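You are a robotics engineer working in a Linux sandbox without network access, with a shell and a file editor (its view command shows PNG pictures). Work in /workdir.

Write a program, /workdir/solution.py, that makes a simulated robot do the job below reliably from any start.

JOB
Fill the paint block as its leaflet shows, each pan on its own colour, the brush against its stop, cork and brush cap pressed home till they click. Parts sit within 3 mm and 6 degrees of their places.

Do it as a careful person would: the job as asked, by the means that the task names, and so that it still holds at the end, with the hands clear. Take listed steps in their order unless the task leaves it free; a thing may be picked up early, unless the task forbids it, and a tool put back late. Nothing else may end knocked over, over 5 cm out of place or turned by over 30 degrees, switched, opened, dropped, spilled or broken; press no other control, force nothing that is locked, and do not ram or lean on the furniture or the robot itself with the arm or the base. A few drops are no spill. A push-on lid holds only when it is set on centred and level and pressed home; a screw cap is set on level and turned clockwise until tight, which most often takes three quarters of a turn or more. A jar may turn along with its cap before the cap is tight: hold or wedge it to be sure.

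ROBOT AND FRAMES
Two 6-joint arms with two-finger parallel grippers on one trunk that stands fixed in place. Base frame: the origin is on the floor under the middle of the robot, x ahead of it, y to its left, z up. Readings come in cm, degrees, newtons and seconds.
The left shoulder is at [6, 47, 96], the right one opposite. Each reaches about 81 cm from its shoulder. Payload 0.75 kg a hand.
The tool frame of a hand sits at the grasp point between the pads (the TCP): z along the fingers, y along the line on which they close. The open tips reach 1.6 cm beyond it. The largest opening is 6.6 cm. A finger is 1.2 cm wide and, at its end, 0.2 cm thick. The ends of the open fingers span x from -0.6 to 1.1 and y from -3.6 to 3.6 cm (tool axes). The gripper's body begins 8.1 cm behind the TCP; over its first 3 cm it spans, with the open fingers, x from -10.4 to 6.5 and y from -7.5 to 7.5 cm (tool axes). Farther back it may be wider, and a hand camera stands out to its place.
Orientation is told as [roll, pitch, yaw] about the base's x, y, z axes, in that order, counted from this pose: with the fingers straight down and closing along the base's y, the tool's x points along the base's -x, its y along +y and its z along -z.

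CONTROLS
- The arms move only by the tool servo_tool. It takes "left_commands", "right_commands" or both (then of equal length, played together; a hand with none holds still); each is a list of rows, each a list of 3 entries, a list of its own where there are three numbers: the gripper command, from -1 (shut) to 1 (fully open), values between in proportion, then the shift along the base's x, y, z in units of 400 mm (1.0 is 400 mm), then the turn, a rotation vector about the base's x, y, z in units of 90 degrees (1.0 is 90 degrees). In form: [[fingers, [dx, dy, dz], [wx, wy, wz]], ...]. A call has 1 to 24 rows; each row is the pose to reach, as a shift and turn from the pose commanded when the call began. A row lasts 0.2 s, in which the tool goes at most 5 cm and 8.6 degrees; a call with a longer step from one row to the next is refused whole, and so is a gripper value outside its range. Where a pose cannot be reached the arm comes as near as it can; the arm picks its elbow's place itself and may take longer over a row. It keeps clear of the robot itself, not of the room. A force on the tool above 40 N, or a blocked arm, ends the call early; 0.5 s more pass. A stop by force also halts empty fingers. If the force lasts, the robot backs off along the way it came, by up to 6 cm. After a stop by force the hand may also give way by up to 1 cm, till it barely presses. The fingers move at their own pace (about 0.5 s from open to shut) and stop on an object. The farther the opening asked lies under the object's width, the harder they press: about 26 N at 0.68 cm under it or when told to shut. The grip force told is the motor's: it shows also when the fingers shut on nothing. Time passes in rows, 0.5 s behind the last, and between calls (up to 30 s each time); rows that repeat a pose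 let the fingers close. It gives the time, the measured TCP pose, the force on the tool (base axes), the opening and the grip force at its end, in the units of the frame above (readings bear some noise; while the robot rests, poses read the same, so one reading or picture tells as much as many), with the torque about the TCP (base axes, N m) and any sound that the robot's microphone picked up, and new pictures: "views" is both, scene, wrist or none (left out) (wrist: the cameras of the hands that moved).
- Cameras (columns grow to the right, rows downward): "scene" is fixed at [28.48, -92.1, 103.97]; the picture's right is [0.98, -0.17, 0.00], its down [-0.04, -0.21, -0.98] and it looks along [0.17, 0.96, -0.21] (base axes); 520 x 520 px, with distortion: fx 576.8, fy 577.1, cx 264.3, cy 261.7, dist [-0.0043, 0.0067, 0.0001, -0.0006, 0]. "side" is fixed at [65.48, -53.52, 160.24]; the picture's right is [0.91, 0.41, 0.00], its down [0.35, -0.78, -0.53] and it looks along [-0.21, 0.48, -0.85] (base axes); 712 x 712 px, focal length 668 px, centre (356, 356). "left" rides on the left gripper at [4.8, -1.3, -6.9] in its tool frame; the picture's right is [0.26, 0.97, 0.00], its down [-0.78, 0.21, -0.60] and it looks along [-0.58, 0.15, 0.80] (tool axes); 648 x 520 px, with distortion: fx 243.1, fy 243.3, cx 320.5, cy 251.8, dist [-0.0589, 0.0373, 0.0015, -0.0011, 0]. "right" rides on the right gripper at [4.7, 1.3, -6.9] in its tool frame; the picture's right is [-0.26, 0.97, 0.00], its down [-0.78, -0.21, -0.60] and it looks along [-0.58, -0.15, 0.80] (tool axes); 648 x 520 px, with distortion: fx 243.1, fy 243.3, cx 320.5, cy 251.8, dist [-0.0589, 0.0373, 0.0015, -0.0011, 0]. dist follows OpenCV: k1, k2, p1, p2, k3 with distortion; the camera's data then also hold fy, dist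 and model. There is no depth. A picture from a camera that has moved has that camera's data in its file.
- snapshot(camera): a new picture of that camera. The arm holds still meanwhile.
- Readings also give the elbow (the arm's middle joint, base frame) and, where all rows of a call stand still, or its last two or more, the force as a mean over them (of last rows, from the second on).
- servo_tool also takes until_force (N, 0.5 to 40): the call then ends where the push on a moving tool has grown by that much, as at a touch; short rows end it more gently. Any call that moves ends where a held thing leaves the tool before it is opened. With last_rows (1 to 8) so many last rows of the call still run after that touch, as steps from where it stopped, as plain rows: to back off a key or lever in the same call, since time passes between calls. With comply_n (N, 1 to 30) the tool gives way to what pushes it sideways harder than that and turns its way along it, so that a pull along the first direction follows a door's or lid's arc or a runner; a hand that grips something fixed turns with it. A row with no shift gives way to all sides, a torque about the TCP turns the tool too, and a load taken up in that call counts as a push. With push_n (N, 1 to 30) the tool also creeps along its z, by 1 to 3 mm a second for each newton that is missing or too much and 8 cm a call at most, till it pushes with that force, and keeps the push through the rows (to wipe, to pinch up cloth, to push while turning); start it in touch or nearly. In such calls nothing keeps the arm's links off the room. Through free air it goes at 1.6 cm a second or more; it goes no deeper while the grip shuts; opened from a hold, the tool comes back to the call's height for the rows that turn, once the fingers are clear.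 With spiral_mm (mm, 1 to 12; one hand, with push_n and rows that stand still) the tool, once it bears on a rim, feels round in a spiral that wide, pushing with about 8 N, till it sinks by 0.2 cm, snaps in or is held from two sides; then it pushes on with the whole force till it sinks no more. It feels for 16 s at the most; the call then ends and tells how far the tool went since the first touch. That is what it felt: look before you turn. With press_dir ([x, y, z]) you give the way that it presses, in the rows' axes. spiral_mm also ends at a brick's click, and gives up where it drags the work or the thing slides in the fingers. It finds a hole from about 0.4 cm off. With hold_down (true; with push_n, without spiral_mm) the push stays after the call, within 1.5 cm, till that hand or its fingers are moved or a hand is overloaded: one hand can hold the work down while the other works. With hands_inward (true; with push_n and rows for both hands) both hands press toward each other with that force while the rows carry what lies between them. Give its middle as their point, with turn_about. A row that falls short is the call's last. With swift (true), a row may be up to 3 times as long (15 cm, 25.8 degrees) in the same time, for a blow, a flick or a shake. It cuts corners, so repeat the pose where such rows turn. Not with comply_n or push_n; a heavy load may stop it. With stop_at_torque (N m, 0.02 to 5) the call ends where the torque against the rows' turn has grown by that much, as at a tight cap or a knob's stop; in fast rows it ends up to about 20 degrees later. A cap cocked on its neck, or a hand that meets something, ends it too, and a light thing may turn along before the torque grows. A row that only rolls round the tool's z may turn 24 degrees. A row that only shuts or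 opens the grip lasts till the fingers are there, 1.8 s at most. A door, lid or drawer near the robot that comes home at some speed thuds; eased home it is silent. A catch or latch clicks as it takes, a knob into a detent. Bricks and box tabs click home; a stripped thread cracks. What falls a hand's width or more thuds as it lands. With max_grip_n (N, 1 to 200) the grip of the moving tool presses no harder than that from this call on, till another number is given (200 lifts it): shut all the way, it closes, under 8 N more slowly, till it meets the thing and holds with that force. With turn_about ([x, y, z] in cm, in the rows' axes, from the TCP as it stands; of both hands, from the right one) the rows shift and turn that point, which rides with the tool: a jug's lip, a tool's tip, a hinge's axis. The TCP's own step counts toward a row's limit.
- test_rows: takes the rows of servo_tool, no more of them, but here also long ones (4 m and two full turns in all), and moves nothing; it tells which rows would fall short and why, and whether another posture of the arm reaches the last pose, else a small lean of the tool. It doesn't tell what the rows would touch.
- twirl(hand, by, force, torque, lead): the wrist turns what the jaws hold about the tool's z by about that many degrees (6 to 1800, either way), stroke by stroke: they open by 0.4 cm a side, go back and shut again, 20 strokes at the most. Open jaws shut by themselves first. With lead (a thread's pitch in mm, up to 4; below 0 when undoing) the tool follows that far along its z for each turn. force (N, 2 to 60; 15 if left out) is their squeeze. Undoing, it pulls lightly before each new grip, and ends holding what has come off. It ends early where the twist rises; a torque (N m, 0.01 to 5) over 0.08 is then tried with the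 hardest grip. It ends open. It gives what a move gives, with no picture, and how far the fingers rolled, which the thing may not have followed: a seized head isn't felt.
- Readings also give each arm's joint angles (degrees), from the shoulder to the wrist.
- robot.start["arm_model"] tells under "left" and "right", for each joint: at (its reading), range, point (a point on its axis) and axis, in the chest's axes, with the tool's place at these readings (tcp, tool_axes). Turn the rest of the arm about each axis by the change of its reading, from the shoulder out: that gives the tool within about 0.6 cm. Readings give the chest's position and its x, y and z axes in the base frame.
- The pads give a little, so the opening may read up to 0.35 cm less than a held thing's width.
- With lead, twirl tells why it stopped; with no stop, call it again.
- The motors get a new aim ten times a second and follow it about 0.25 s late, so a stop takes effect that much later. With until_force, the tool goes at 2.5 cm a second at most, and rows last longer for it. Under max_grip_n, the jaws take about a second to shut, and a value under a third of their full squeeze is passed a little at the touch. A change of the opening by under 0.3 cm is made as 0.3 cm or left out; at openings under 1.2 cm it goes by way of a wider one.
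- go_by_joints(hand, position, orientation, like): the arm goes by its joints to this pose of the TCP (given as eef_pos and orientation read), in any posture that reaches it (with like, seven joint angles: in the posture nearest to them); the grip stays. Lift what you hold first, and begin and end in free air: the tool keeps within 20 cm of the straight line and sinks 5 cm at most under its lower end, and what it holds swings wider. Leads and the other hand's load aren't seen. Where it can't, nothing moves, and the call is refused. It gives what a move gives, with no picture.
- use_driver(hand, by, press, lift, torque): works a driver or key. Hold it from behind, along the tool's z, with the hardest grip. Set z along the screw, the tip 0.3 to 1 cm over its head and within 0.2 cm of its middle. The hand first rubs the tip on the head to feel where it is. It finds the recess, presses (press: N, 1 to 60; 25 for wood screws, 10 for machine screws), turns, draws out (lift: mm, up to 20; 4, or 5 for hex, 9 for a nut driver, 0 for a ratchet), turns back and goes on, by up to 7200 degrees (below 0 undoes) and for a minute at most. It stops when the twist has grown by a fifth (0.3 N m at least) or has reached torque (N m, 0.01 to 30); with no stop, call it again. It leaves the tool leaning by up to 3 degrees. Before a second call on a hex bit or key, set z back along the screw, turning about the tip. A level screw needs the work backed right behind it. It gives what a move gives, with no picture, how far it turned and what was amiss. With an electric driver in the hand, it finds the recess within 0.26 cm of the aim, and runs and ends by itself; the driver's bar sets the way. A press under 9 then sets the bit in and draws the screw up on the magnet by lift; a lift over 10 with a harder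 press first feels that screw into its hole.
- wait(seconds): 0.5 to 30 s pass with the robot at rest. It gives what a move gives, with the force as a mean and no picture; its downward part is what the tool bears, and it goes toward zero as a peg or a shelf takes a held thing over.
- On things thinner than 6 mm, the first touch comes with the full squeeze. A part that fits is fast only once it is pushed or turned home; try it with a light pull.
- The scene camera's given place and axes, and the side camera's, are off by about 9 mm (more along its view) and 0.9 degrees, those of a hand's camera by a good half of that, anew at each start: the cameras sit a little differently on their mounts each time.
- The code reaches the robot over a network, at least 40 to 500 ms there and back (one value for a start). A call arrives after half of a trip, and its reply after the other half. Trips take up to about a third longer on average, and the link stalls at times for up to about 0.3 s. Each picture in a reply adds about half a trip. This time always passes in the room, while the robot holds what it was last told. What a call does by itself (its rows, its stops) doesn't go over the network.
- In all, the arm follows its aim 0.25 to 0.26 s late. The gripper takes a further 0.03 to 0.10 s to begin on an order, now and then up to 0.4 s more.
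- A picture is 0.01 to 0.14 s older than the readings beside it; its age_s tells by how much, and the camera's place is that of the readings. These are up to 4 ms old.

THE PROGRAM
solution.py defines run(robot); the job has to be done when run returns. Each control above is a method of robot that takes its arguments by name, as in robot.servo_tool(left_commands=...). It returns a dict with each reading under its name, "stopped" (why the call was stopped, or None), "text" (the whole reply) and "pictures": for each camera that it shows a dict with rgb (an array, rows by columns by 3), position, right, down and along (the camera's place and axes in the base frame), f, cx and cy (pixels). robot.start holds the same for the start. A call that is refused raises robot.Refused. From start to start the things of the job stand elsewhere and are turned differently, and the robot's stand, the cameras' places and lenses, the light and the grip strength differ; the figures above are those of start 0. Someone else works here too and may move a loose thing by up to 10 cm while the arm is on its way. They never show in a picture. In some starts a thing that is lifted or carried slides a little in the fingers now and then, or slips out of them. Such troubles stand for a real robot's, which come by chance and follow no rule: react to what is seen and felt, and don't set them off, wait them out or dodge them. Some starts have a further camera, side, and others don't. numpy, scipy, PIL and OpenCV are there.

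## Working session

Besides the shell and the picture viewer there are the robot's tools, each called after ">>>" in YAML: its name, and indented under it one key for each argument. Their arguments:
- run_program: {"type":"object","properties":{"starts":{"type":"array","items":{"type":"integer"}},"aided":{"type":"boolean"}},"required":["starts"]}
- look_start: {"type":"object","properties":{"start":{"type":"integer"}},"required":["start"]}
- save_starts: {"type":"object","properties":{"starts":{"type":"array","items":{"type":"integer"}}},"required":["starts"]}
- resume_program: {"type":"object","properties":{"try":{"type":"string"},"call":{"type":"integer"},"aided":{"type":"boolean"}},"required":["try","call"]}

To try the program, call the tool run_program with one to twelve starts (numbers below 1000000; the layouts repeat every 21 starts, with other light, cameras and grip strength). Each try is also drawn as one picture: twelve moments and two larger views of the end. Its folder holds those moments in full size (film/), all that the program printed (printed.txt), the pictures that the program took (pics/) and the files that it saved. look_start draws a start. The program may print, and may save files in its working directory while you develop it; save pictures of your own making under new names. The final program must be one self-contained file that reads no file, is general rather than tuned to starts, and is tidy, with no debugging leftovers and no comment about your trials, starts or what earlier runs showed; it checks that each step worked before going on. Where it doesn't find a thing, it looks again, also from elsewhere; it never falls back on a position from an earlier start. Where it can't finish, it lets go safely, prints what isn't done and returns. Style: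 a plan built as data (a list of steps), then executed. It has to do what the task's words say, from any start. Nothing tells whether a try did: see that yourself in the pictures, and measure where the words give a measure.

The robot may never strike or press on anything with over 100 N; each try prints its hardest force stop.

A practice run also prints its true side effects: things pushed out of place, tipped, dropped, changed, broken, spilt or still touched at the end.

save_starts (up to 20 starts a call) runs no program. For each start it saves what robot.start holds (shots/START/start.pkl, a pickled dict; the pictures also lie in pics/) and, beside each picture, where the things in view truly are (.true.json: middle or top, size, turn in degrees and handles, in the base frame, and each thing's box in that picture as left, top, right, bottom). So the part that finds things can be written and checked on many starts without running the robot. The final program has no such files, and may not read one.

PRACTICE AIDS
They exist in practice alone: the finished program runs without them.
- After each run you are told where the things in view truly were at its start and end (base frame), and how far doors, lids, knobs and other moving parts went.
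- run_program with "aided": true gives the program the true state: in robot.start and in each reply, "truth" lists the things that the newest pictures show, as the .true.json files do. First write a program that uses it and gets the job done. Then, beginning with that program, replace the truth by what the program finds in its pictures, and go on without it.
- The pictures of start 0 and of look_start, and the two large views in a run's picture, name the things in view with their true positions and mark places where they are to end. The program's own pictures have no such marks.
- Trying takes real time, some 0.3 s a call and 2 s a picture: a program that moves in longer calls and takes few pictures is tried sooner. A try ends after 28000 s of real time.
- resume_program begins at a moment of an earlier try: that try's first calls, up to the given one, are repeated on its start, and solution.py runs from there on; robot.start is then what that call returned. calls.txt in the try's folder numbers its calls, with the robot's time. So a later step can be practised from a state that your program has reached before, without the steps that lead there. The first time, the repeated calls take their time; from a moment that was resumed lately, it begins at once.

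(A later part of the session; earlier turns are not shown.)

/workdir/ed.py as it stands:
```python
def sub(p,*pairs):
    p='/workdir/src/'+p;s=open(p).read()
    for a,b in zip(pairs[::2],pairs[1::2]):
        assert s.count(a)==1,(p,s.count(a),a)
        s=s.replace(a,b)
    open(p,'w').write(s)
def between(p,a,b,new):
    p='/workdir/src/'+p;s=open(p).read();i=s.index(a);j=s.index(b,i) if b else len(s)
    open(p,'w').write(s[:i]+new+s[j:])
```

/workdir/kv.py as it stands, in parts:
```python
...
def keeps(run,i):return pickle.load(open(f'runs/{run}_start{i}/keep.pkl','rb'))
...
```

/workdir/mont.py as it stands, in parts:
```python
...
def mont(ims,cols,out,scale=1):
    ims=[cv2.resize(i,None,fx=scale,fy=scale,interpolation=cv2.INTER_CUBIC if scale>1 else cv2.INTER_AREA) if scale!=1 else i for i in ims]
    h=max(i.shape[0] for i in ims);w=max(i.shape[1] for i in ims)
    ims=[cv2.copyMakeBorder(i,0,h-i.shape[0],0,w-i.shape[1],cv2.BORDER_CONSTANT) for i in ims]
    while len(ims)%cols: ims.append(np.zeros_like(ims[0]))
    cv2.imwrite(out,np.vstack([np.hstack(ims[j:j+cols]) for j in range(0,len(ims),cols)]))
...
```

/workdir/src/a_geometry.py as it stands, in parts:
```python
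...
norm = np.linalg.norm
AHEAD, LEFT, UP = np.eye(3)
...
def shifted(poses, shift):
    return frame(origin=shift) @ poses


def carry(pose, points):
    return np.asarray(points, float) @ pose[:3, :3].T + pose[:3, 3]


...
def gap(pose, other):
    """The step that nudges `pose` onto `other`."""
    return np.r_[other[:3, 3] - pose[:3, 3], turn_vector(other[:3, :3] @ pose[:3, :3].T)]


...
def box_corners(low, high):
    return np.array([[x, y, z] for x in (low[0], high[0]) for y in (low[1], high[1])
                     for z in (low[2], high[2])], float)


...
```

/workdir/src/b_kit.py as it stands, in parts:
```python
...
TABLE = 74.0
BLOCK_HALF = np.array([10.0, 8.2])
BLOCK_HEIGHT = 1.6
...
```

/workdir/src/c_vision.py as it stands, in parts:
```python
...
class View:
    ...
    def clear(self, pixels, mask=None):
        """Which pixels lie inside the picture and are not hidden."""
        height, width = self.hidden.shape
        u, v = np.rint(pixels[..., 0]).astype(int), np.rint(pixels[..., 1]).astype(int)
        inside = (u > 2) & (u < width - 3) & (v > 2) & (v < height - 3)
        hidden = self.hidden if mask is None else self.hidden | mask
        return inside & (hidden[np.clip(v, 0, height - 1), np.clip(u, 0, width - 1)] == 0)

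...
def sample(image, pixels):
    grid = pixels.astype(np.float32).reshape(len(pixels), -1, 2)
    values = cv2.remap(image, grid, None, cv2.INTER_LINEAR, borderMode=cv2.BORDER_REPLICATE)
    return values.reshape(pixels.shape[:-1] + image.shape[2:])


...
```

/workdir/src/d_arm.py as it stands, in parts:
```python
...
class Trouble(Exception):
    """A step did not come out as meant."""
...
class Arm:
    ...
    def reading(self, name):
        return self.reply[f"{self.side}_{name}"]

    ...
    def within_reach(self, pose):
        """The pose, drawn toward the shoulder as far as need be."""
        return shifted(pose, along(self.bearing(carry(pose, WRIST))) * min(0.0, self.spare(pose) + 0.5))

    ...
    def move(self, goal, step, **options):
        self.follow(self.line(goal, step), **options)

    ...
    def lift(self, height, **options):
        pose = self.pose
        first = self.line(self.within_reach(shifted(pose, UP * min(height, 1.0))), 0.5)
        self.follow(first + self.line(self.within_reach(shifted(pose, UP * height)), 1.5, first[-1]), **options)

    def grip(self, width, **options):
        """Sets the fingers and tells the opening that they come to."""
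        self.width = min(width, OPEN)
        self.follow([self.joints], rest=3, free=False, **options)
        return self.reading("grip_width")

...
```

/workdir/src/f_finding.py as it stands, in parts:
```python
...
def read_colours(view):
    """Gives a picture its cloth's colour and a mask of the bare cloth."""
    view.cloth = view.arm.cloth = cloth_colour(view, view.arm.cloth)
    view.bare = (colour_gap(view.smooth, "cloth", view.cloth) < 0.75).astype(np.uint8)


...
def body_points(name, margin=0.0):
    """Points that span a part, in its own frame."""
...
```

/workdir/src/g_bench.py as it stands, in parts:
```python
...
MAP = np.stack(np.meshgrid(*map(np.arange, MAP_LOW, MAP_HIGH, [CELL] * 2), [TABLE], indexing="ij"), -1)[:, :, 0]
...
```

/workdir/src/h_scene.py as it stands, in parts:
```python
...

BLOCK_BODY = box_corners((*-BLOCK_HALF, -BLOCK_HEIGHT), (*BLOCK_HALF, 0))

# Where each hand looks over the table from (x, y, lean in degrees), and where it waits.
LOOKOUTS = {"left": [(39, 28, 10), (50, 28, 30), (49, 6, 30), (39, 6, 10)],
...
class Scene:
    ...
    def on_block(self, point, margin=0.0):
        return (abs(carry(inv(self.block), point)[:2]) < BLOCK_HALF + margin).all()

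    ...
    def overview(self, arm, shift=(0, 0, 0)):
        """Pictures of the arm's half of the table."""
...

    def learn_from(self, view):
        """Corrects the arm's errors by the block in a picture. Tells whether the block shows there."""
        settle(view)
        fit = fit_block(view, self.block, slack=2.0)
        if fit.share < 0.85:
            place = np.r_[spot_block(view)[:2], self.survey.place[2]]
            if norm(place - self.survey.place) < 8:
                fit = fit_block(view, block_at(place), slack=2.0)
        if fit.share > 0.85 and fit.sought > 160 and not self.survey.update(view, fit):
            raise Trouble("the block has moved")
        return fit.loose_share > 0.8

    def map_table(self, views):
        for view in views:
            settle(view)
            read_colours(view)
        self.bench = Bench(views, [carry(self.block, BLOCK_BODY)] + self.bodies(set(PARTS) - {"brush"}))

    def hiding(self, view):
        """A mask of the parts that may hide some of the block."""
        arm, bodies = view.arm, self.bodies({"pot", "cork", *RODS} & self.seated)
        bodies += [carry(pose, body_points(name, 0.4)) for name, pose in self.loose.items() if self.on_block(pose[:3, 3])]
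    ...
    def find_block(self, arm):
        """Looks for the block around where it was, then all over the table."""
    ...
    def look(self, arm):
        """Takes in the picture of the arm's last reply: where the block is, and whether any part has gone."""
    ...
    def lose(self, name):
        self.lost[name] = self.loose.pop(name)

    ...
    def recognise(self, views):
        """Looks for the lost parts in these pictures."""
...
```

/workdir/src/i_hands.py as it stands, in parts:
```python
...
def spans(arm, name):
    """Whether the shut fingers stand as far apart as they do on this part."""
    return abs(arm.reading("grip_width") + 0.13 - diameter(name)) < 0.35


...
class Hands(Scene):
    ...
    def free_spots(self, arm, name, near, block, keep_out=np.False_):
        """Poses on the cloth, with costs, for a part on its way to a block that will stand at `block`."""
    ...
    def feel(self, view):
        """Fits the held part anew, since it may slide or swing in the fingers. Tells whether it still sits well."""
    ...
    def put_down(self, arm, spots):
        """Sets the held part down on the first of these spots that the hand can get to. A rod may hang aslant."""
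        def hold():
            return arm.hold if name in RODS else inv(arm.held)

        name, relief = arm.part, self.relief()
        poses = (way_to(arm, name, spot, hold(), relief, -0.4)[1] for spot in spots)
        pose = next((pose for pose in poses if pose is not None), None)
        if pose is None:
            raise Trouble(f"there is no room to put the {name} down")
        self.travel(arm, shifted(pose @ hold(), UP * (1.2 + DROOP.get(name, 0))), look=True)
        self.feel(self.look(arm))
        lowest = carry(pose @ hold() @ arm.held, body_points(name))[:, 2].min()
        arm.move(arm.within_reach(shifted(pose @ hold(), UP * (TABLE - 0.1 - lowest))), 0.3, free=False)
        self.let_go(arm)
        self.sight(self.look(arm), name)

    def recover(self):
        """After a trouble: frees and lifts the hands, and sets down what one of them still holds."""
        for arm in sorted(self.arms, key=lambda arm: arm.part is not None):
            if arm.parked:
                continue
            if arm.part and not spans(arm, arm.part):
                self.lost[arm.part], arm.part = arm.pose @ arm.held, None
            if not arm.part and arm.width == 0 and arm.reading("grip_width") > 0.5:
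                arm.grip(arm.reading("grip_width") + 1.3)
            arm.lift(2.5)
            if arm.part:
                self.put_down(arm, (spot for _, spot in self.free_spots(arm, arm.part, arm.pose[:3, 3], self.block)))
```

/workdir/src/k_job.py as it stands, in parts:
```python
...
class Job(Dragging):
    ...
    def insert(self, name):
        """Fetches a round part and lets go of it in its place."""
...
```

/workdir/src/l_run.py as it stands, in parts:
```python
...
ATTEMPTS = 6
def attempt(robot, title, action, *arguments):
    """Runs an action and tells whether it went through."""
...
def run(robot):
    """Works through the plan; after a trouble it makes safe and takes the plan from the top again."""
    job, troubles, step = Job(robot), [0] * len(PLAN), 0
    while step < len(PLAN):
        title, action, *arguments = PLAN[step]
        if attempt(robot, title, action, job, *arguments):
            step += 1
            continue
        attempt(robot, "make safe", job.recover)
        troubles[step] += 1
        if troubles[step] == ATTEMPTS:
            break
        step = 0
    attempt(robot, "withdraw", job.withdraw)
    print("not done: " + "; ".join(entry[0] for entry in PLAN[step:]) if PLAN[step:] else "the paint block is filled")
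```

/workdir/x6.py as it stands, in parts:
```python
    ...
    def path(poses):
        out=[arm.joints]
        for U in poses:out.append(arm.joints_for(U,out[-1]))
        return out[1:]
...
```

```bash
cd /workdir && python - <<'E'
from ed import *
sub('h_scene.py','''        read_colours(view)
        for name, pose in list(self.loose.items()):
''','''        read_colours(view)
        pixels = view.pixels(carry(self.block, BLOCK_TOP))
        if view.block is None and sample(view.bare, pixels)[view.clear(pixels)].sum() > 12:
            raise Trouble("the block has moved")
        for name, pose in list(self.loose.items()):
''','''BLOCK_BODY = box_corners((*-BLOCK_HALF, -BLOCK_HEIGHT), (*BLOCK_HALF, 0))
''','''BLOCK_BODY = box_corners((*-BLOCK_HALF, -BLOCK_HEIGHT), (*BLOCK_HALF, 0))
BLOCK_TOP = np.array(list(product(np.arange(-8.5, 9), np.arange(-6.5, 7), [0])))
''','''    def learn_from(self, view):
''','''    def look_again(self):
        """Finds the parts on the table and maps it anew."""
        if self.loose and not any(arm.part for arm in self.arms):
            views = self.overview(self.left) + self.overview(self.right)
            for name in [name for name, pose in self.loose.items() if not self.on_block(pose[:3, 3])]:
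                self.lose(name)
            self.recognise(views)
            self.map_table(views)

    def learn_from(self, view):
''')
sub('i_hands.py','''        self.feel(self.look(arm))
        lowest = carry(pose @ hold() @ arm.held, body_points(name))[:, 2].min()
        arm.move(arm.within_reach(shifted(pose @ hold(), UP * (TABLE - 0.1 - lowest))), 0.3, free=False)
''','''        felt = self.feel(self.look(arm))
        lowest = carry(pose @ hold() @ arm.held, body_points(name))[:, 2].min()
        goal = arm.within_reach(shifted(pose @ hold(), UP * (TABLE - 0.1 - lowest)))
        arm.move(goal, 0.3, free=False)
        if felt and gap(goal, arm.pose)[2] > 0.75:
            self.bench.cloth &= norm(MAP - pose[:3, 3], axis=-1) > 5
            raise Trouble(f"something lies where the {name} was to be put down")
''')
between('i_hands.py','    def recover(self):',None,'''    def recover(self):
        """After a trouble: frees and lifts the hands, makes sure of the block, and sets down what is still held."""
        busy = [arm for arm in self.arms if not arm.parked]
        for arm in busy:
            if arm.part and not spans(arm, arm.part):
                self.lost[arm.part], arm.part = arm.pose @ arm.held, None
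            if not arm.part and arm.width == 0 and arm.reading("grip_width") > 0.5:
                arm.grip(arm.reading("grip_width") + 1.3)
            arm.lift(2.5)
        if self.loose or self.lost or self.seated:
            arm = max(self.arms, key=lambda arm: (arm.part is not None, arm in busy, arm is self.right))
            self.find_block(arm)
            if arm.part:
                self.put_down(arm, (spot for _, spot in self.free_spots(arm, arm.part, arm.pose[:3, 3], self.block)))
''')
sub('l_run.py','''            break
        step = 0
''','''            break
        if troubles[step] == ATTEMPTS // 2:
            attempt(robot, "look over the table again", job.look_again)
        step = 0
''')
E
python - <<'E'
import sys;sys.path.insert(0,'/workdir')
from kv import *
ims=[]
for run,i,n in(('025',87,38),('023',52,215),('023',69,152),('023',65,152)):
    ks=[k for k in keeps(run,i) if k['tag']=='search']
    print(run,i,sorted({k['n'] for k in ks})[:8])
    n=min(k['n'] for k in ks if k['n']>=n)
    for k in [k for k in ks if k['n']==n][:2]:
        ims.append(k['pic']['rgb'][:330,:,::-1].copy())
mont(ims[:4],2,'a.png')
E
```

```text
025 87 [36, 38, 42, 47, 51, 56, 59, 63]
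023 52 [186, 215, 219, 224, 228, 233, 236, 240]
023 69 [64, 85, 113, 152, 156, 161, 165, 170]
023 65 [30, 59, 152, 156, 161, 165, 170, 173]
```

View /workdir/a.png

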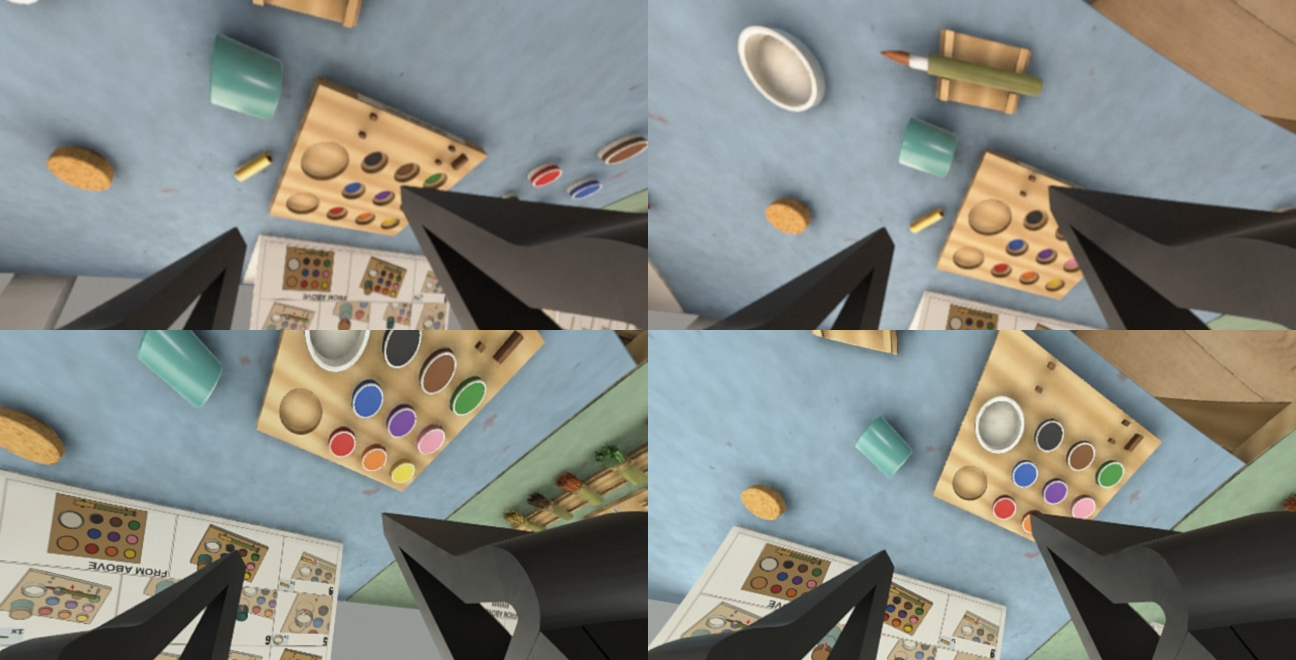

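```bash
cd /workdir && ls && wc -l src/*.py
```

```text
a.png
b.png
base.py
build.py
c.png
dev.py
dev_log.py
e1.py
e10.py
e11.py
e2.py
e3.py
e4.py
e5.py
e6.py
e7.py
e8.py
e9.py
ed.py
g1.py
g2.py
g3.py
g4.py
g5.py
g6.py
g7.py
g8.py
kshow.py
kv.py
lib.py
m1.py
m2.py
m3.py
m4.py
m5.py
m6.py
m7.py
m8.py
maps.py
mont.py
my
pics
q1.py
q10.py
q11.py
q12.py
q13.py
q14.py
q15.py
q16.py
q17.py
q18.py
q19.py
q2.py
q20.py
q21.py
q22.py
q23.py
q24.py
q3.py
q4.py
q5.py
q6.py
q7.py
q8.py
q9.py
rp.py
runs
shots
solution.py
src
src_v0
src_v1
start0
sv.py
t1.py
t10.py
t11.py
t2.py
t3.py
t4.py
t5.py
t5b.py
t6.py
t7.py
t8.py
t9.py
v1.py
v2.py
v3.py
v4.py
v5.py
v6.py
v7.py
x1.py
x2.py
x3.py
x4.py
x5.py
x6.py
x7.py
x_cap.py
x_drop.py
xcommon.py
    96 src/a_geometry.py
    45 src/b_kit.py
   312 src/c_vision.py
   253 src/d_arm.py
    87 src/e_sight.py
   241 src/f_finding.py
    97 src/g_bench.py
   282 src/h_scene.py
   264 src/i_hands.py
   142 src/j_block.py
   272 src/k_job.py
    43 src/l_run.py
  2134 total
```

```bash
cd /workdir && cat src/a_geometry.py src/b_kit.py src/c_vision.py
```

```text
import copy
from itertools import product

import cv2
import numpy as np
from scipy.linalg import block_diag
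from scipy.optimize import linear_sum_assignment
from scipy.spatial.transform import Rotation

inv = np.linalg.inv
norm = np.linalg.norm
AHEAD, LEFT, UP = np.eye(3)


# ---------------------------------------------------------------- geometry (cm, radians)

def unit(v):
    return np.asarray(v, float) / np.maximum(norm(v, axis=-1, keepdims=True), 1e-12)


def turn(vector):
    return cv2.Rodrigues(np.asarray(vector, float))[0]


def turn_vector(rotation):
    return Rotation.from_matrix(rotation[:3, :3]).as_rotvec()


def frame(rotation=np.eye(3), origin=(0, 0, 0)):
    pose = np.eye(4)
    pose[:3, :3] = rotation
    pose[:3, 3] = origin
    return pose


def flat(x, y, z, yaw=0.0):
    return frame(turn(UP * yaw), (x, y, z))


def shifted(poses, shift):
    return frame(origin=shift) @ poses


def carry(pose, points):
    return np.asarray(points, float) @ pose[:3, :3].T + pose[:3, 3]


def nudged(pose, step):
    """The pose after a shift and a turn about its origin, both in the parent's axes."""
    return frame(turn(step[3:]) @ pose[:3, :3], pose[:3, 3] + step[:3])


def gap(pose, other):
    """The step that nudges `pose` onto `other`."""
    return np.r_[other[:3, 3] - pose[:3, 3], turn_vector(other[:3, :3] @ pose[:3, :3].T)]


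def heading(vector):
    return np.arctan2(vector[1], vector[0])


def along(angle):
    return np.array([np.cos(angle), np.sin(angle), 0.0])


def wrap(angle):
    return (angle + np.pi) % (2 * np.pi) - np.pi


def angle_between(a, b):
    return np.arccos(np.clip(unit(a) @ unit(b), -1, 1))


def swing(a, b):
    """The smallest rotation that takes direction a to direction b."""
    return turn(unit(np.cross(a, b)) * angle_between(a, b))


def ring(count):
    angles = np.arange(count) * 2 * np.pi / count
    return np.c_[np.cos(angles), np.sin(angles), np.zeros(count)]


def box_corners(low, high):
    return np.array([[x, y, z] for x in (low[0], high[0]) for y in (low[1], high[1])
                     for z in (low[2], high[2])], float)


def upright(matrix):
    """The rotation nearest to a matrix."""
    u, _, v = np.linalg.svd(matrix)
    return u @ v


def tilt(pose):
    return angle_between(pose[:3, 2], UP)
# ---------------------------------------------------------------- the kit, as its leaflet shows it

TABLE = 74.0
BLOCK_HALF = np.array([10.0, 8.2])
BLOCK_HEIGHT = 1.6
WELL_DEPTH = 0.7

# Colours as they look where the table's cloth looks like CLOTH.
CLOTH = np.array([160.0, 183.0, 200.0])
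WOOD = np.array([250.0, 205.0, 140.0])
WHITE = np.array([280.0, 277.0, 270.0])
PAINT = {"red": (232, 83, 77), "orange": (280, 175, 105), "yellow": (280, 250, 105),
         "blue": (103, 135, 215), "purple": (146, 98, 185), "pink": (280, 197, 216),
         "black": (90, 87, 86), "brown": (159, 115, 88), "green": (114, 177, 103)}
COLOURS = dict(PAINT, cloth=CLOTH, dish=(240, 236, 226), pot=(65, 125, 116), cork=(238, 187, 112),
               brush=(146, 146, 90), ferrule=(225, 222, 220), bristles=(180, 110, 72), cap=(245, 210, 105))
DARKEST = {"cloth": 0.5, "dish": 0.6, "pot": 0.25, "brush": 0.6, "ferrule": 0.55, "bristles": 0.55, "cap": 0.4}
BRIGHTEST = {"cap": 1.7}
LENIENCE = {"ferrule": 0.5, "bristles": 0.7, "cap": 0.6}

# Round parts stand on a foot (radius, height); rods lie on their side (radius, length).
CAPPED = "capped brush"
SIZES = {**{name: (1.4, 1.6) for name in PAINT}, "dish": (2.4, 1.8), "pot": (2.0, 4.2), "cork": (2.0, 2.2),
         "brush": (0.65, 12.6), "cap": (0.65, 4.2), CAPPED: (0.65, 13.8)}
PARTS = [name for name in SIZES if name != CAPPED]
BRUSHES, RODS = ("brush", CAPPED), ("brush", CAPPED, "cap")

# The height of a rod's axis over the table, and its doubt: the brush may lie on its rest or beside it.
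LYING = {"brush": (1.15, 0.3), CAPPED: (0.65, 0.04), "cap": (0.65, 0.04)}

BRUSH_TIP, CAP_MOUTH = 6.3 * AHEAD, -2.1 * AHEAD

# Wells in the block's frame, whose origin is the middle of its top: x, y, radius.
WELLS = {name: (1.6 - 4.4 * (i % 3), 5.6 - 4.4 * (i // 3), 1.45) for i, name in enumerate(PAINT)}
WELLS.update(dish=(6.6, -1.6, 2.45), pot=(6.6, 5.0, 2.05))

# The brush's bed along the block's edge: its stop and its two pairs of pegs.
BED = -6.7
FITTINGS = [box_corners((-7.2, BED - 0.8, 0), (-6.6, BED + 0.8, 1.0))] + [
    box_corners((x - 0.3, BED - 1.1, 0), (x + 0.3, BED + 1.1, 0.62)) for x in (-4.8, 4.8)]

# Where each part belongs. The brush's x points to its tip, the cap's to its closed end.
HOMES = {name: flat(x, y, -WELL_DEPTH) for name, (x, y, _) in WELLS.items()}
HOMES.update({"cork": shifted(HOMES["pot"], UP * 3.24), "cap": flat(4.5, BED, 0.65),
              **{name: flat(-0.3, BED, 0.65) for name in BRUSHES}})
# ---------------------------------------------------------------- pictures and edge fitting

class View:
    """A picture with its lens, its camera's pose and a mask of what is hidden in it."""

    def __init__(self, data):
        self.rgb = np.asarray(data["rgb"], np.float32)
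        self.smooth = cv2.GaussianBlur(self.rgb, (0, 0), 0.7)
        self.focal = np.array([data["f"], data.get("fy", data["f"])])
        self.centre = np.array([data["cx"], data["cy"]])
        self.dist = np.array(data.get("dist", np.zeros(5)), float)
        self.pose = frame(upright(np.array([data["right"], data["down"], data["along"]]).T), data["position"])
        self.hidden = np.zeros(self.rgb.shape[:2], np.uint8)
        self.keenness = 0.8                             # how many pixels an edge may lie off its true place

    def tints(self):
        """The same view with light and shade taken out."""
        view = copy.copy(self)
        view.rgb, view.smooth = [1500 * (image + 5) / (image + 5).sum(-1, keepdims=True)
                                 for image in (self.rgb, self.smooth)]
        view.keenness = 1.3
        return view

    def project(self, points):
        """Pixels of points given in the camera's frame."""
        xy = np.clip(points[..., :2] / np.maximum(points[..., 2:], 0.3), -2.5, 2.5)
        x, y = xy[..., 0], xy[..., 1]
        k1, k2, p1, p2, k3 = self.dist
        r2 = x * x + y * y
        radial = 1 + r2 * (k1 + r2 * (k2 + r2 * k3))
        bent = np.stack([x * radial + 2 * p1 * x * y + p2 * (r2 + 2 * x * x),
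                         y * radial + 2 * p2 * x * y + p1 * (r2 + 2 * y * y)], -1)
        return bent * self.focal + self.centre

    def pixels(self, world_points):
        return self.project(carry(inv(self.pose), world_points))

    def clear(self, pixels, mask=None):
        """Which pixels lie inside the picture and are not hidden."""
        height, width = self.hidden.shape
        u, v = np.rint(pixels[..., 0]).astype(int), np.rint(pixels[..., 1]).astype(int)
        inside = (u > 2) & (u < width - 3) & (v > 2) & (v < height - 3)
        hidden = self.hidden if mask is None else self.hidden | mask
        return inside & (hidden[np.clip(v, 0, height - 1), np.clip(u, 0, width - 1)] == 0)

    def cover(self, hulls, margin=3):
        """A mask of the convex bodies whose corners are given in the camera's frame."""
        mask = np.zeros_like(self.hidden)
        for points in hulls:
            if (points[:, 2] > 0.5).any():
                outline = cv2.convexHull(np.rint(self.project(points)).astype(np.int32))
                cv2.fillConvexPoly(mask, outline, 1)
        return cv2.dilate(mask, np.ones((2 * margin + 1,) * 2, np.uint8))

    def from_above(self, low, high, height, step):
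        """The plane at `height` as a map (rows along x, columns along y), and where it was seen."""
        x, y = np.meshgrid(np.arange(low[0], high[0], step), np.arange(low[1], high[1], step), indexing="ij")
        pixels = self.pixels(np.stack([x, y, np.full(x.shape, height)], -1))
        return sample(self.smooth, pixels), self.clear(pixels)


def sample(image, pixels):
    grid = pixels.astype(np.float32).reshape(len(pixels), -1, 2)
    values = cv2.remap(image, grid, None, cv2.INTER_LINEAR, borderMode=cv2.BORDER_REPLICATE)
    return values.reshape(pixels.shape[:-1] + image.shape[2:])


# An edge table has one row for each point on a body's outline: the point, the outline's direction,
# a direction across it, and the way the colour changes going across (zeros where any change will do).

def edges(points, tangents, across, change):
    return np.hstack([np.broadcast_to(part, np.shape(points))
                      for part in (points, tangents, across, unit(change))])


def circle_edges(centre, radius, change, count=32, across=None):
    out = ring(count)
    return edges(centre + radius * out, np.cross(UP, out), out if across is None else across, change)


def line_edges(start, end, across, change, count):
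    share = (np.arange(count)[:, None] + 0.5) / count
    start, end = np.asarray(start, float), np.asarray(end, float)
    return edges(start + (end - start) * share, unit(end - start), across, change)


def drawn(view, pose, table):
    """Where an edge table falls in the picture: pixels and normals."""
    points = carry(pose, table[:, :3])
    pixels = view.project(points)
    tangents = unit(view.project(points + 0.01 * table[:, 3:6] @ pose[:3, :3].T) - pixels)
    across = view.project(points + 0.01 * table[:, 6:9] @ pose[:3, :3].T) - pixels
    normals = np.c_[-tangents[:, 1], tangents[:, 0]]
    return pixels, normals * np.where((normals * across).sum(1) < 0, -1, 1)[:, None]


def strength(slopes, change):
    """How well colour slopes (..., point, rgb) agree with the expected changes."""
    return np.where(change.any(1), (slopes * change).sum(-1), norm(slopes, axis=-1))


def find_edges(view, pixels, normals, change, reach):
    """The offset along each normal of the best edge within reach, and whether there is one."""
    offsets = np.arange(-reach - 1, reach + 1.01, 0.5)
    profile = sample(view.smooth, pixels + normals * offsets[:, None, None])
    slope = strength(profile[2:] - profile[:-2], change)
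    middle = offsets[2:-2, None]
    peaks = (slope[1:-1] >= slope[:-2]) & (slope[1:-1] > slope[2:]) & (slope[1:-1] > 6)
    merit = peaks * np.minimum(slope[1:-1], 40) * np.exp(-(middle / reach) ** 2)
    best, each = merit.argmax(0), np.arange(len(pixels))
    before, peak, after = slope[best, each], slope[best + 1, each], slope[best + 2, each]
    between = 0.25 * (before - after) / np.minimum(before - 2 * peak + after, -1e-6)
    return middle[best, 0] + np.clip(between, -0.5, 0.5), peaks[best, each]


def best_of(view, poses, table, mask=None, blur=1.5):
    """The pose (camera's frame) among `poses` at which the picture shows the edges best."""
    image = cv2.GaussianBlur(view.rgb, (0, 0), blur)
    normals = drawn(view, poses[len(poses) // 2], table)[1]
    pixels = view.project(table[:, :3] @ poses[:, :3, :3].transpose(0, 2, 1) + poses[:, None, :3, 3])
    slopes = sample(image, pixels + blur * normals) - sample(image, pixels - blur * normals)
    merit = np.clip(strength(slopes, table[:, 9:]), -15, 45) - 5
    return poses[(merit * view.clear(pixels, mask)).sum(1).argmax()]


class Fit:
    """A body's pose in a camera's frame, fitted to the edges of a picture.

    `outline` gives the edge table for an eye at a point of the body's frame. `spread` has a column
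    for each way in which the body may lie off `expected`, as long as its usual amount.
    """

    def __init__(self, view, outline, expected, spread, reaches, start=None, mask=None):
        self.pose = expected if start is None else start
        self.covariance = spread @ spread.T
        self.sought, self.shown = 0, 0.0                # the outline's points in view, as a number and a share
        self.share = self.loose_share = 0.0             # the share of those with an edge right on them, or near
        amounts = np.linalg.lstsq(spread, gap(expected, self.pose), rcond=None)[0]
        for reach in reaches:
            table = outline(inv(self.pose)[:3, 3])
            pixels, normals = drawn(view, self.pose, table)
            shown = view.clear(pixels, mask)
            if shown.sum() < 10:
                self.share = self.loose_share = 0.0
                return
            self.sought, self.shown = shown.sum(), shown.mean()
            table, pixels, normals = table[shown], pixels[shown], normals[shown]
            offsets, found = find_edges(view, pixels, normals, table[:, 9:], reach)
            marks = pixels + normals * offsets[:, None]

            def misses(a):
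                pose = nudged(expected, spread @ a)
                return ((view.project(carry(pose, table[:, :3])) - marks) * normals).sum(1)

            for _ in range(3):
                miss = misses(amounts)
                slopes = np.array([(misses(amounts + 0.01 * e) - miss) / 0.01 for e in np.eye(len(amounts))])
                noise = 0.2 * reach
                weights = found / (noise ** 2 + miss ** 2) / 2
                normal = (slopes * weights) @ slopes.T + np.eye(len(amounts))
                amounts = amounts - np.linalg.solve(normal, (slopes * weights) @ miss + amounts)
            self.pose = nudged(expected, spread @ amounts)
            self.share, self.loose_share = [np.mean(found & (abs(misses(amounts)) < k * view.keenness)) for k in (1, 2)]
            self.covariance = spread @ inv(normal) @ spread.T


def spread_of(axes, shifts, turns):
    """Freedom to shift along and turn about the columns of `axes` (cm and degrees)."""
    spread = np.zeros((6, 6))
    spread[:3, :3] = axes * shifts
    spread[3:, 3:] = axes * np.radians(turns)
    return spread


def swept(pose, axes, reaches, steps):
    """The pose shifted over a grid along the columns of `axes`."""
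    lines = [np.arange(-np.ceil(r / s), np.ceil(r / s) + 1) * s for r, s in zip(reaches, steps)]
    shifts = np.stack(np.meshgrid(*lines), -1).reshape(-1, len(lines)) @ axes.T
    poses = np.tile(pose, (len(shifts), 1, 1))
    poses[:, :3, 3] += shifts
    return poses


# ---------------------------------------------------------------- outlines

BRIGHTER = np.ones(3)
GREENER = np.array([0.0, 1.0, -0.15])
YELLOWER = np.array([0.0, 1.0, -0.35])
ANY = np.zeros(3)
BLEED = 0.0035                                          # the angle by which a bright ground eats into a dark rod's tint


def finger_corners(opening):
    """For each finger: a point up its back, the two corners of its tip, a point up its far edge."""
    corners = np.array([[1.26, 1.12, -0.84], [0.76, 0.06, 1.66], [-0.24, 0.01, 1.56], [-1.62, 0.38, -2.44]])
    return [(corners + (0, opening / 2, 0)) * (1, side, 1) for side in (-1, 1)]


def finger_outline(opening):
    table = []
    for side, (back, near, far, edge) in zip((-1, 1), finger_corners(opening)):
        table += [line_edges(back, near + 0.08 * (back - near), (1, 0, 1), BRIGHTER, 20),
                  line_edges(near + 0.15 * (far - near), far + 0.15 * (near - far), (0, -side, 1), BRIGHTER, 10),
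                  line_edges(far + 0.05 * (edge - far), edge, (-1, -side, 0), BRIGHTER, 20)]
    return np.vstack(table)


def block_outline(eye, filled=()):
    """The block's top, with its empty wells and the low parts that sit in the others."""
    corners = np.array([[-1, -1, 0], [1, -1, 0], [1, 1, 0], [-1, 1, 0]]) * np.r_[BLOCK_HALF, 0]
    table = [line_edges(a, b, np.cross(b - a, UP), (-1, -0.3, 0.2), 40)
             for a, b in zip(corners, np.roll(corners, -1, 0))]
    for name, (x, y, radius) in WELLS.items():
        centre, foot = np.array([x, y, 0]), HOMES[name][:3, 3]
        if name in filled:
            if name != "pot":
                table.append(round_outline(name, eye - foot)[:40 if name in PAINT else 48:2] + np.r_[foot, [0] * 9])
            continue
        rim = circle_edges(centre, radius - 0.015, BRIGHTER, int(20 * radius))
        table.append(rim[((eye - rim[:, :3]) * rim[:, 6:9]).sum(1) < 0])
        if name in PAINT:
            spot = circle_edges(centre - 0.68 * UP, 0.97, 0.9 * WOOD - PAINT[name], 16)
            exits = spot[:, :3] + (eye - spot[:, :3]) * 0.68 / (eye[2] + 0.68)
            table.append(spot[norm(exits - centre, axis=1) < radius - 0.2])
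    return np.vstack(table)


def facing(table, eye, least):
    """The rows of a ring of edges where the wall faces the eye (or, for `least` below 0, away from it)."""
    lean = (unit(table[:, :3] * (1, 1, 0)) * unit(eye - table[:, :3])).sum(1)
    return table[lean > least] if least > 0 else table[lean < -least]


def round_outline(name, eye, sunk=False):
    """The edges of a round part, in a frame at the middle of its foot."""
    if name in PAINT:
        paint = WHITE - PAINT[name]
        table = [circle_edges(1.6 * UP, 1.265, paint, 40),
                 facing(circle_edges(1.6 * UP, 1.405, (-0.5, -0.5, -0.6), 32), eye, -0.05),
                 facing(circle_edges(1.42 * UP, 1.4, paint, 32, UP), eye, 0.25)]
        if not sunk:
            table.append(facing(circle_edges(0.75 * UP, 1.4, -paint, 48, UP), eye, 0.25))
    elif name == "dish":
        table = [circle_edges(1.8 * UP, 2.09, BRIGHTER, 48), circle_edges(1.8 * UP, 2.4, -BRIGHTER, 48)]
    elif name == "pot":
        table = [circle_edges(4.2 * UP, 1.7, BRIGHTER, 64),
                 facing(circle_edges(4.2 * UP, 2.0, ANY, 24), eye, -0.05)]
    else:
        table = [facing(circle_edges(2.2 * UP, 1.99, ANY, 64), eye, -0.02),
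                 facing(circle_edges(2.2 * UP, 1.99, -BRIGHTER, 32), eye, 0.2),
                 facing(circle_edges(1.1 * UP, 1.99, ANY, 48, UP), eye, 0.2)]
    return np.vstack(table)


def flank_edges(profile, eye, change, density=3):
    """The two sides of a body turned about x from a profile of (x, radius) points."""
    towards, table = unit(eye * (0, 1, 1)), []
    profile = [(x, radius - BLEED * norm(eye - x * AHEAD)) for x, radius in profile]
    for (x0, r0), (x1, r1) in zip(profile[:-1], profile[1:]):
        slope = (r1 - r0) / (x1 - x0)
        cosine = (r0 + slope * (eye[0] - x0)) / norm(eye[1:])
        for side in (-1, 1) if abs(cosine) < 1 else ():
            out = cosine * towards + side * np.sqrt(1 - cosine ** 2) * np.cross(AHEAD, towards)
            table.append(line_edges(x0 * AHEAD + r0 * out, x1 * AHEAD + r1 * out, out - slope * AHEAD,
                                    change, int(np.ceil(density * np.hypot(x1 - x0, r1 - r0)))))
    return np.vstack(table + [np.zeros((0, 12))])


def hoop_edges(x, radius, eye, change, count, side=1):
    """The half of a hoop about x that is turned to the eye (side 1) or away from it (side -1)."""
    towards, angles = side * unit(eye * (0, 1, 1)), np.linspace(-1, 1, count)[:, None]
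    out = np.cos(angles) * towards + np.sin(angles) * np.cross(AHEAD, towards)
    return edges(x * AHEAD + radius * out, np.cross(AHEAD, out), AHEAD, change)


def dome_edges(x, radius, eye, change, end):
    """The outline of a half ball at x that closes the end (1 or -1) of a rod."""
    sight, radius = unit(eye - x * AHEAD), radius - BLEED * norm(eye - x * AHEAD)
    side, angles = unit(np.cross(AHEAD, sight)), np.linspace(-1.2, 1.2, 10)[:, None]
    out = np.cos(angles) * end * np.cross(sight, side) + np.sin(angles) * side
    return edges(x * AHEAD + radius * out, np.cross(sight, out), out, change)


# Rods are fitted to tints. There the handle and the cap are greener, and the bristles less green, than all around.

def bristle_outline(eye, density=10):
    return flank_edges([(4.25, 0.42), (4.9, 0.43), (5.5, 0.34), (6.2, 0.12)], eye, GREENER, density)


def brush_outline(eye, capped):
    """The brush, in a frame at its middle with x toward its tip."""
    table = [flank_edges([(-5.65, 0.62), (2.8, 0.67)], eye, -GREENER), dome_edges(-5.8, 0.62, eye, -GREENER, -1)]
    if capped:
        table += [flank_edges([(2.9, 0.64), (6.6, 0.64)], eye, -GREENER), hoop_edges(2.7, 0.65, eye, (1, 0, -1), 10)]
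    else:
        table += [bristle_outline(eye, 3), hoop_edges(2.8, 0.5 if eye[0] > 2.8 else 0.65, eye, -GREENER, 8),
                  hoop_edges(4.2, 0.39 if eye[0] > 4.2 else 0.48, eye, (1, -0.5, -0.5), 8)]
    return np.vstack(table)


def cap_outline(eye):
    """The cap, in a frame at its middle with x toward its closed end."""
    table = [flank_edges([(-2.05, 0.65), (1.9, 0.65)], eye, -YELLOWER)] * 2
    for end, radius in ((-1, 0.62), (1, 0.55)):
        table.append(hoop_edges(2.1 * end, radius, eye, -end * YELLOWER, 10, -1 if end * eye[0] > 2.1 else 1))
    return np.vstack(table)


def part_outline(name, eye):
    if name in BRUSHES:
        return brush_outline(eye, name == CAPPED)
    return cap_outline(eye) if name == "cap" else round_outline(name, eye)
```

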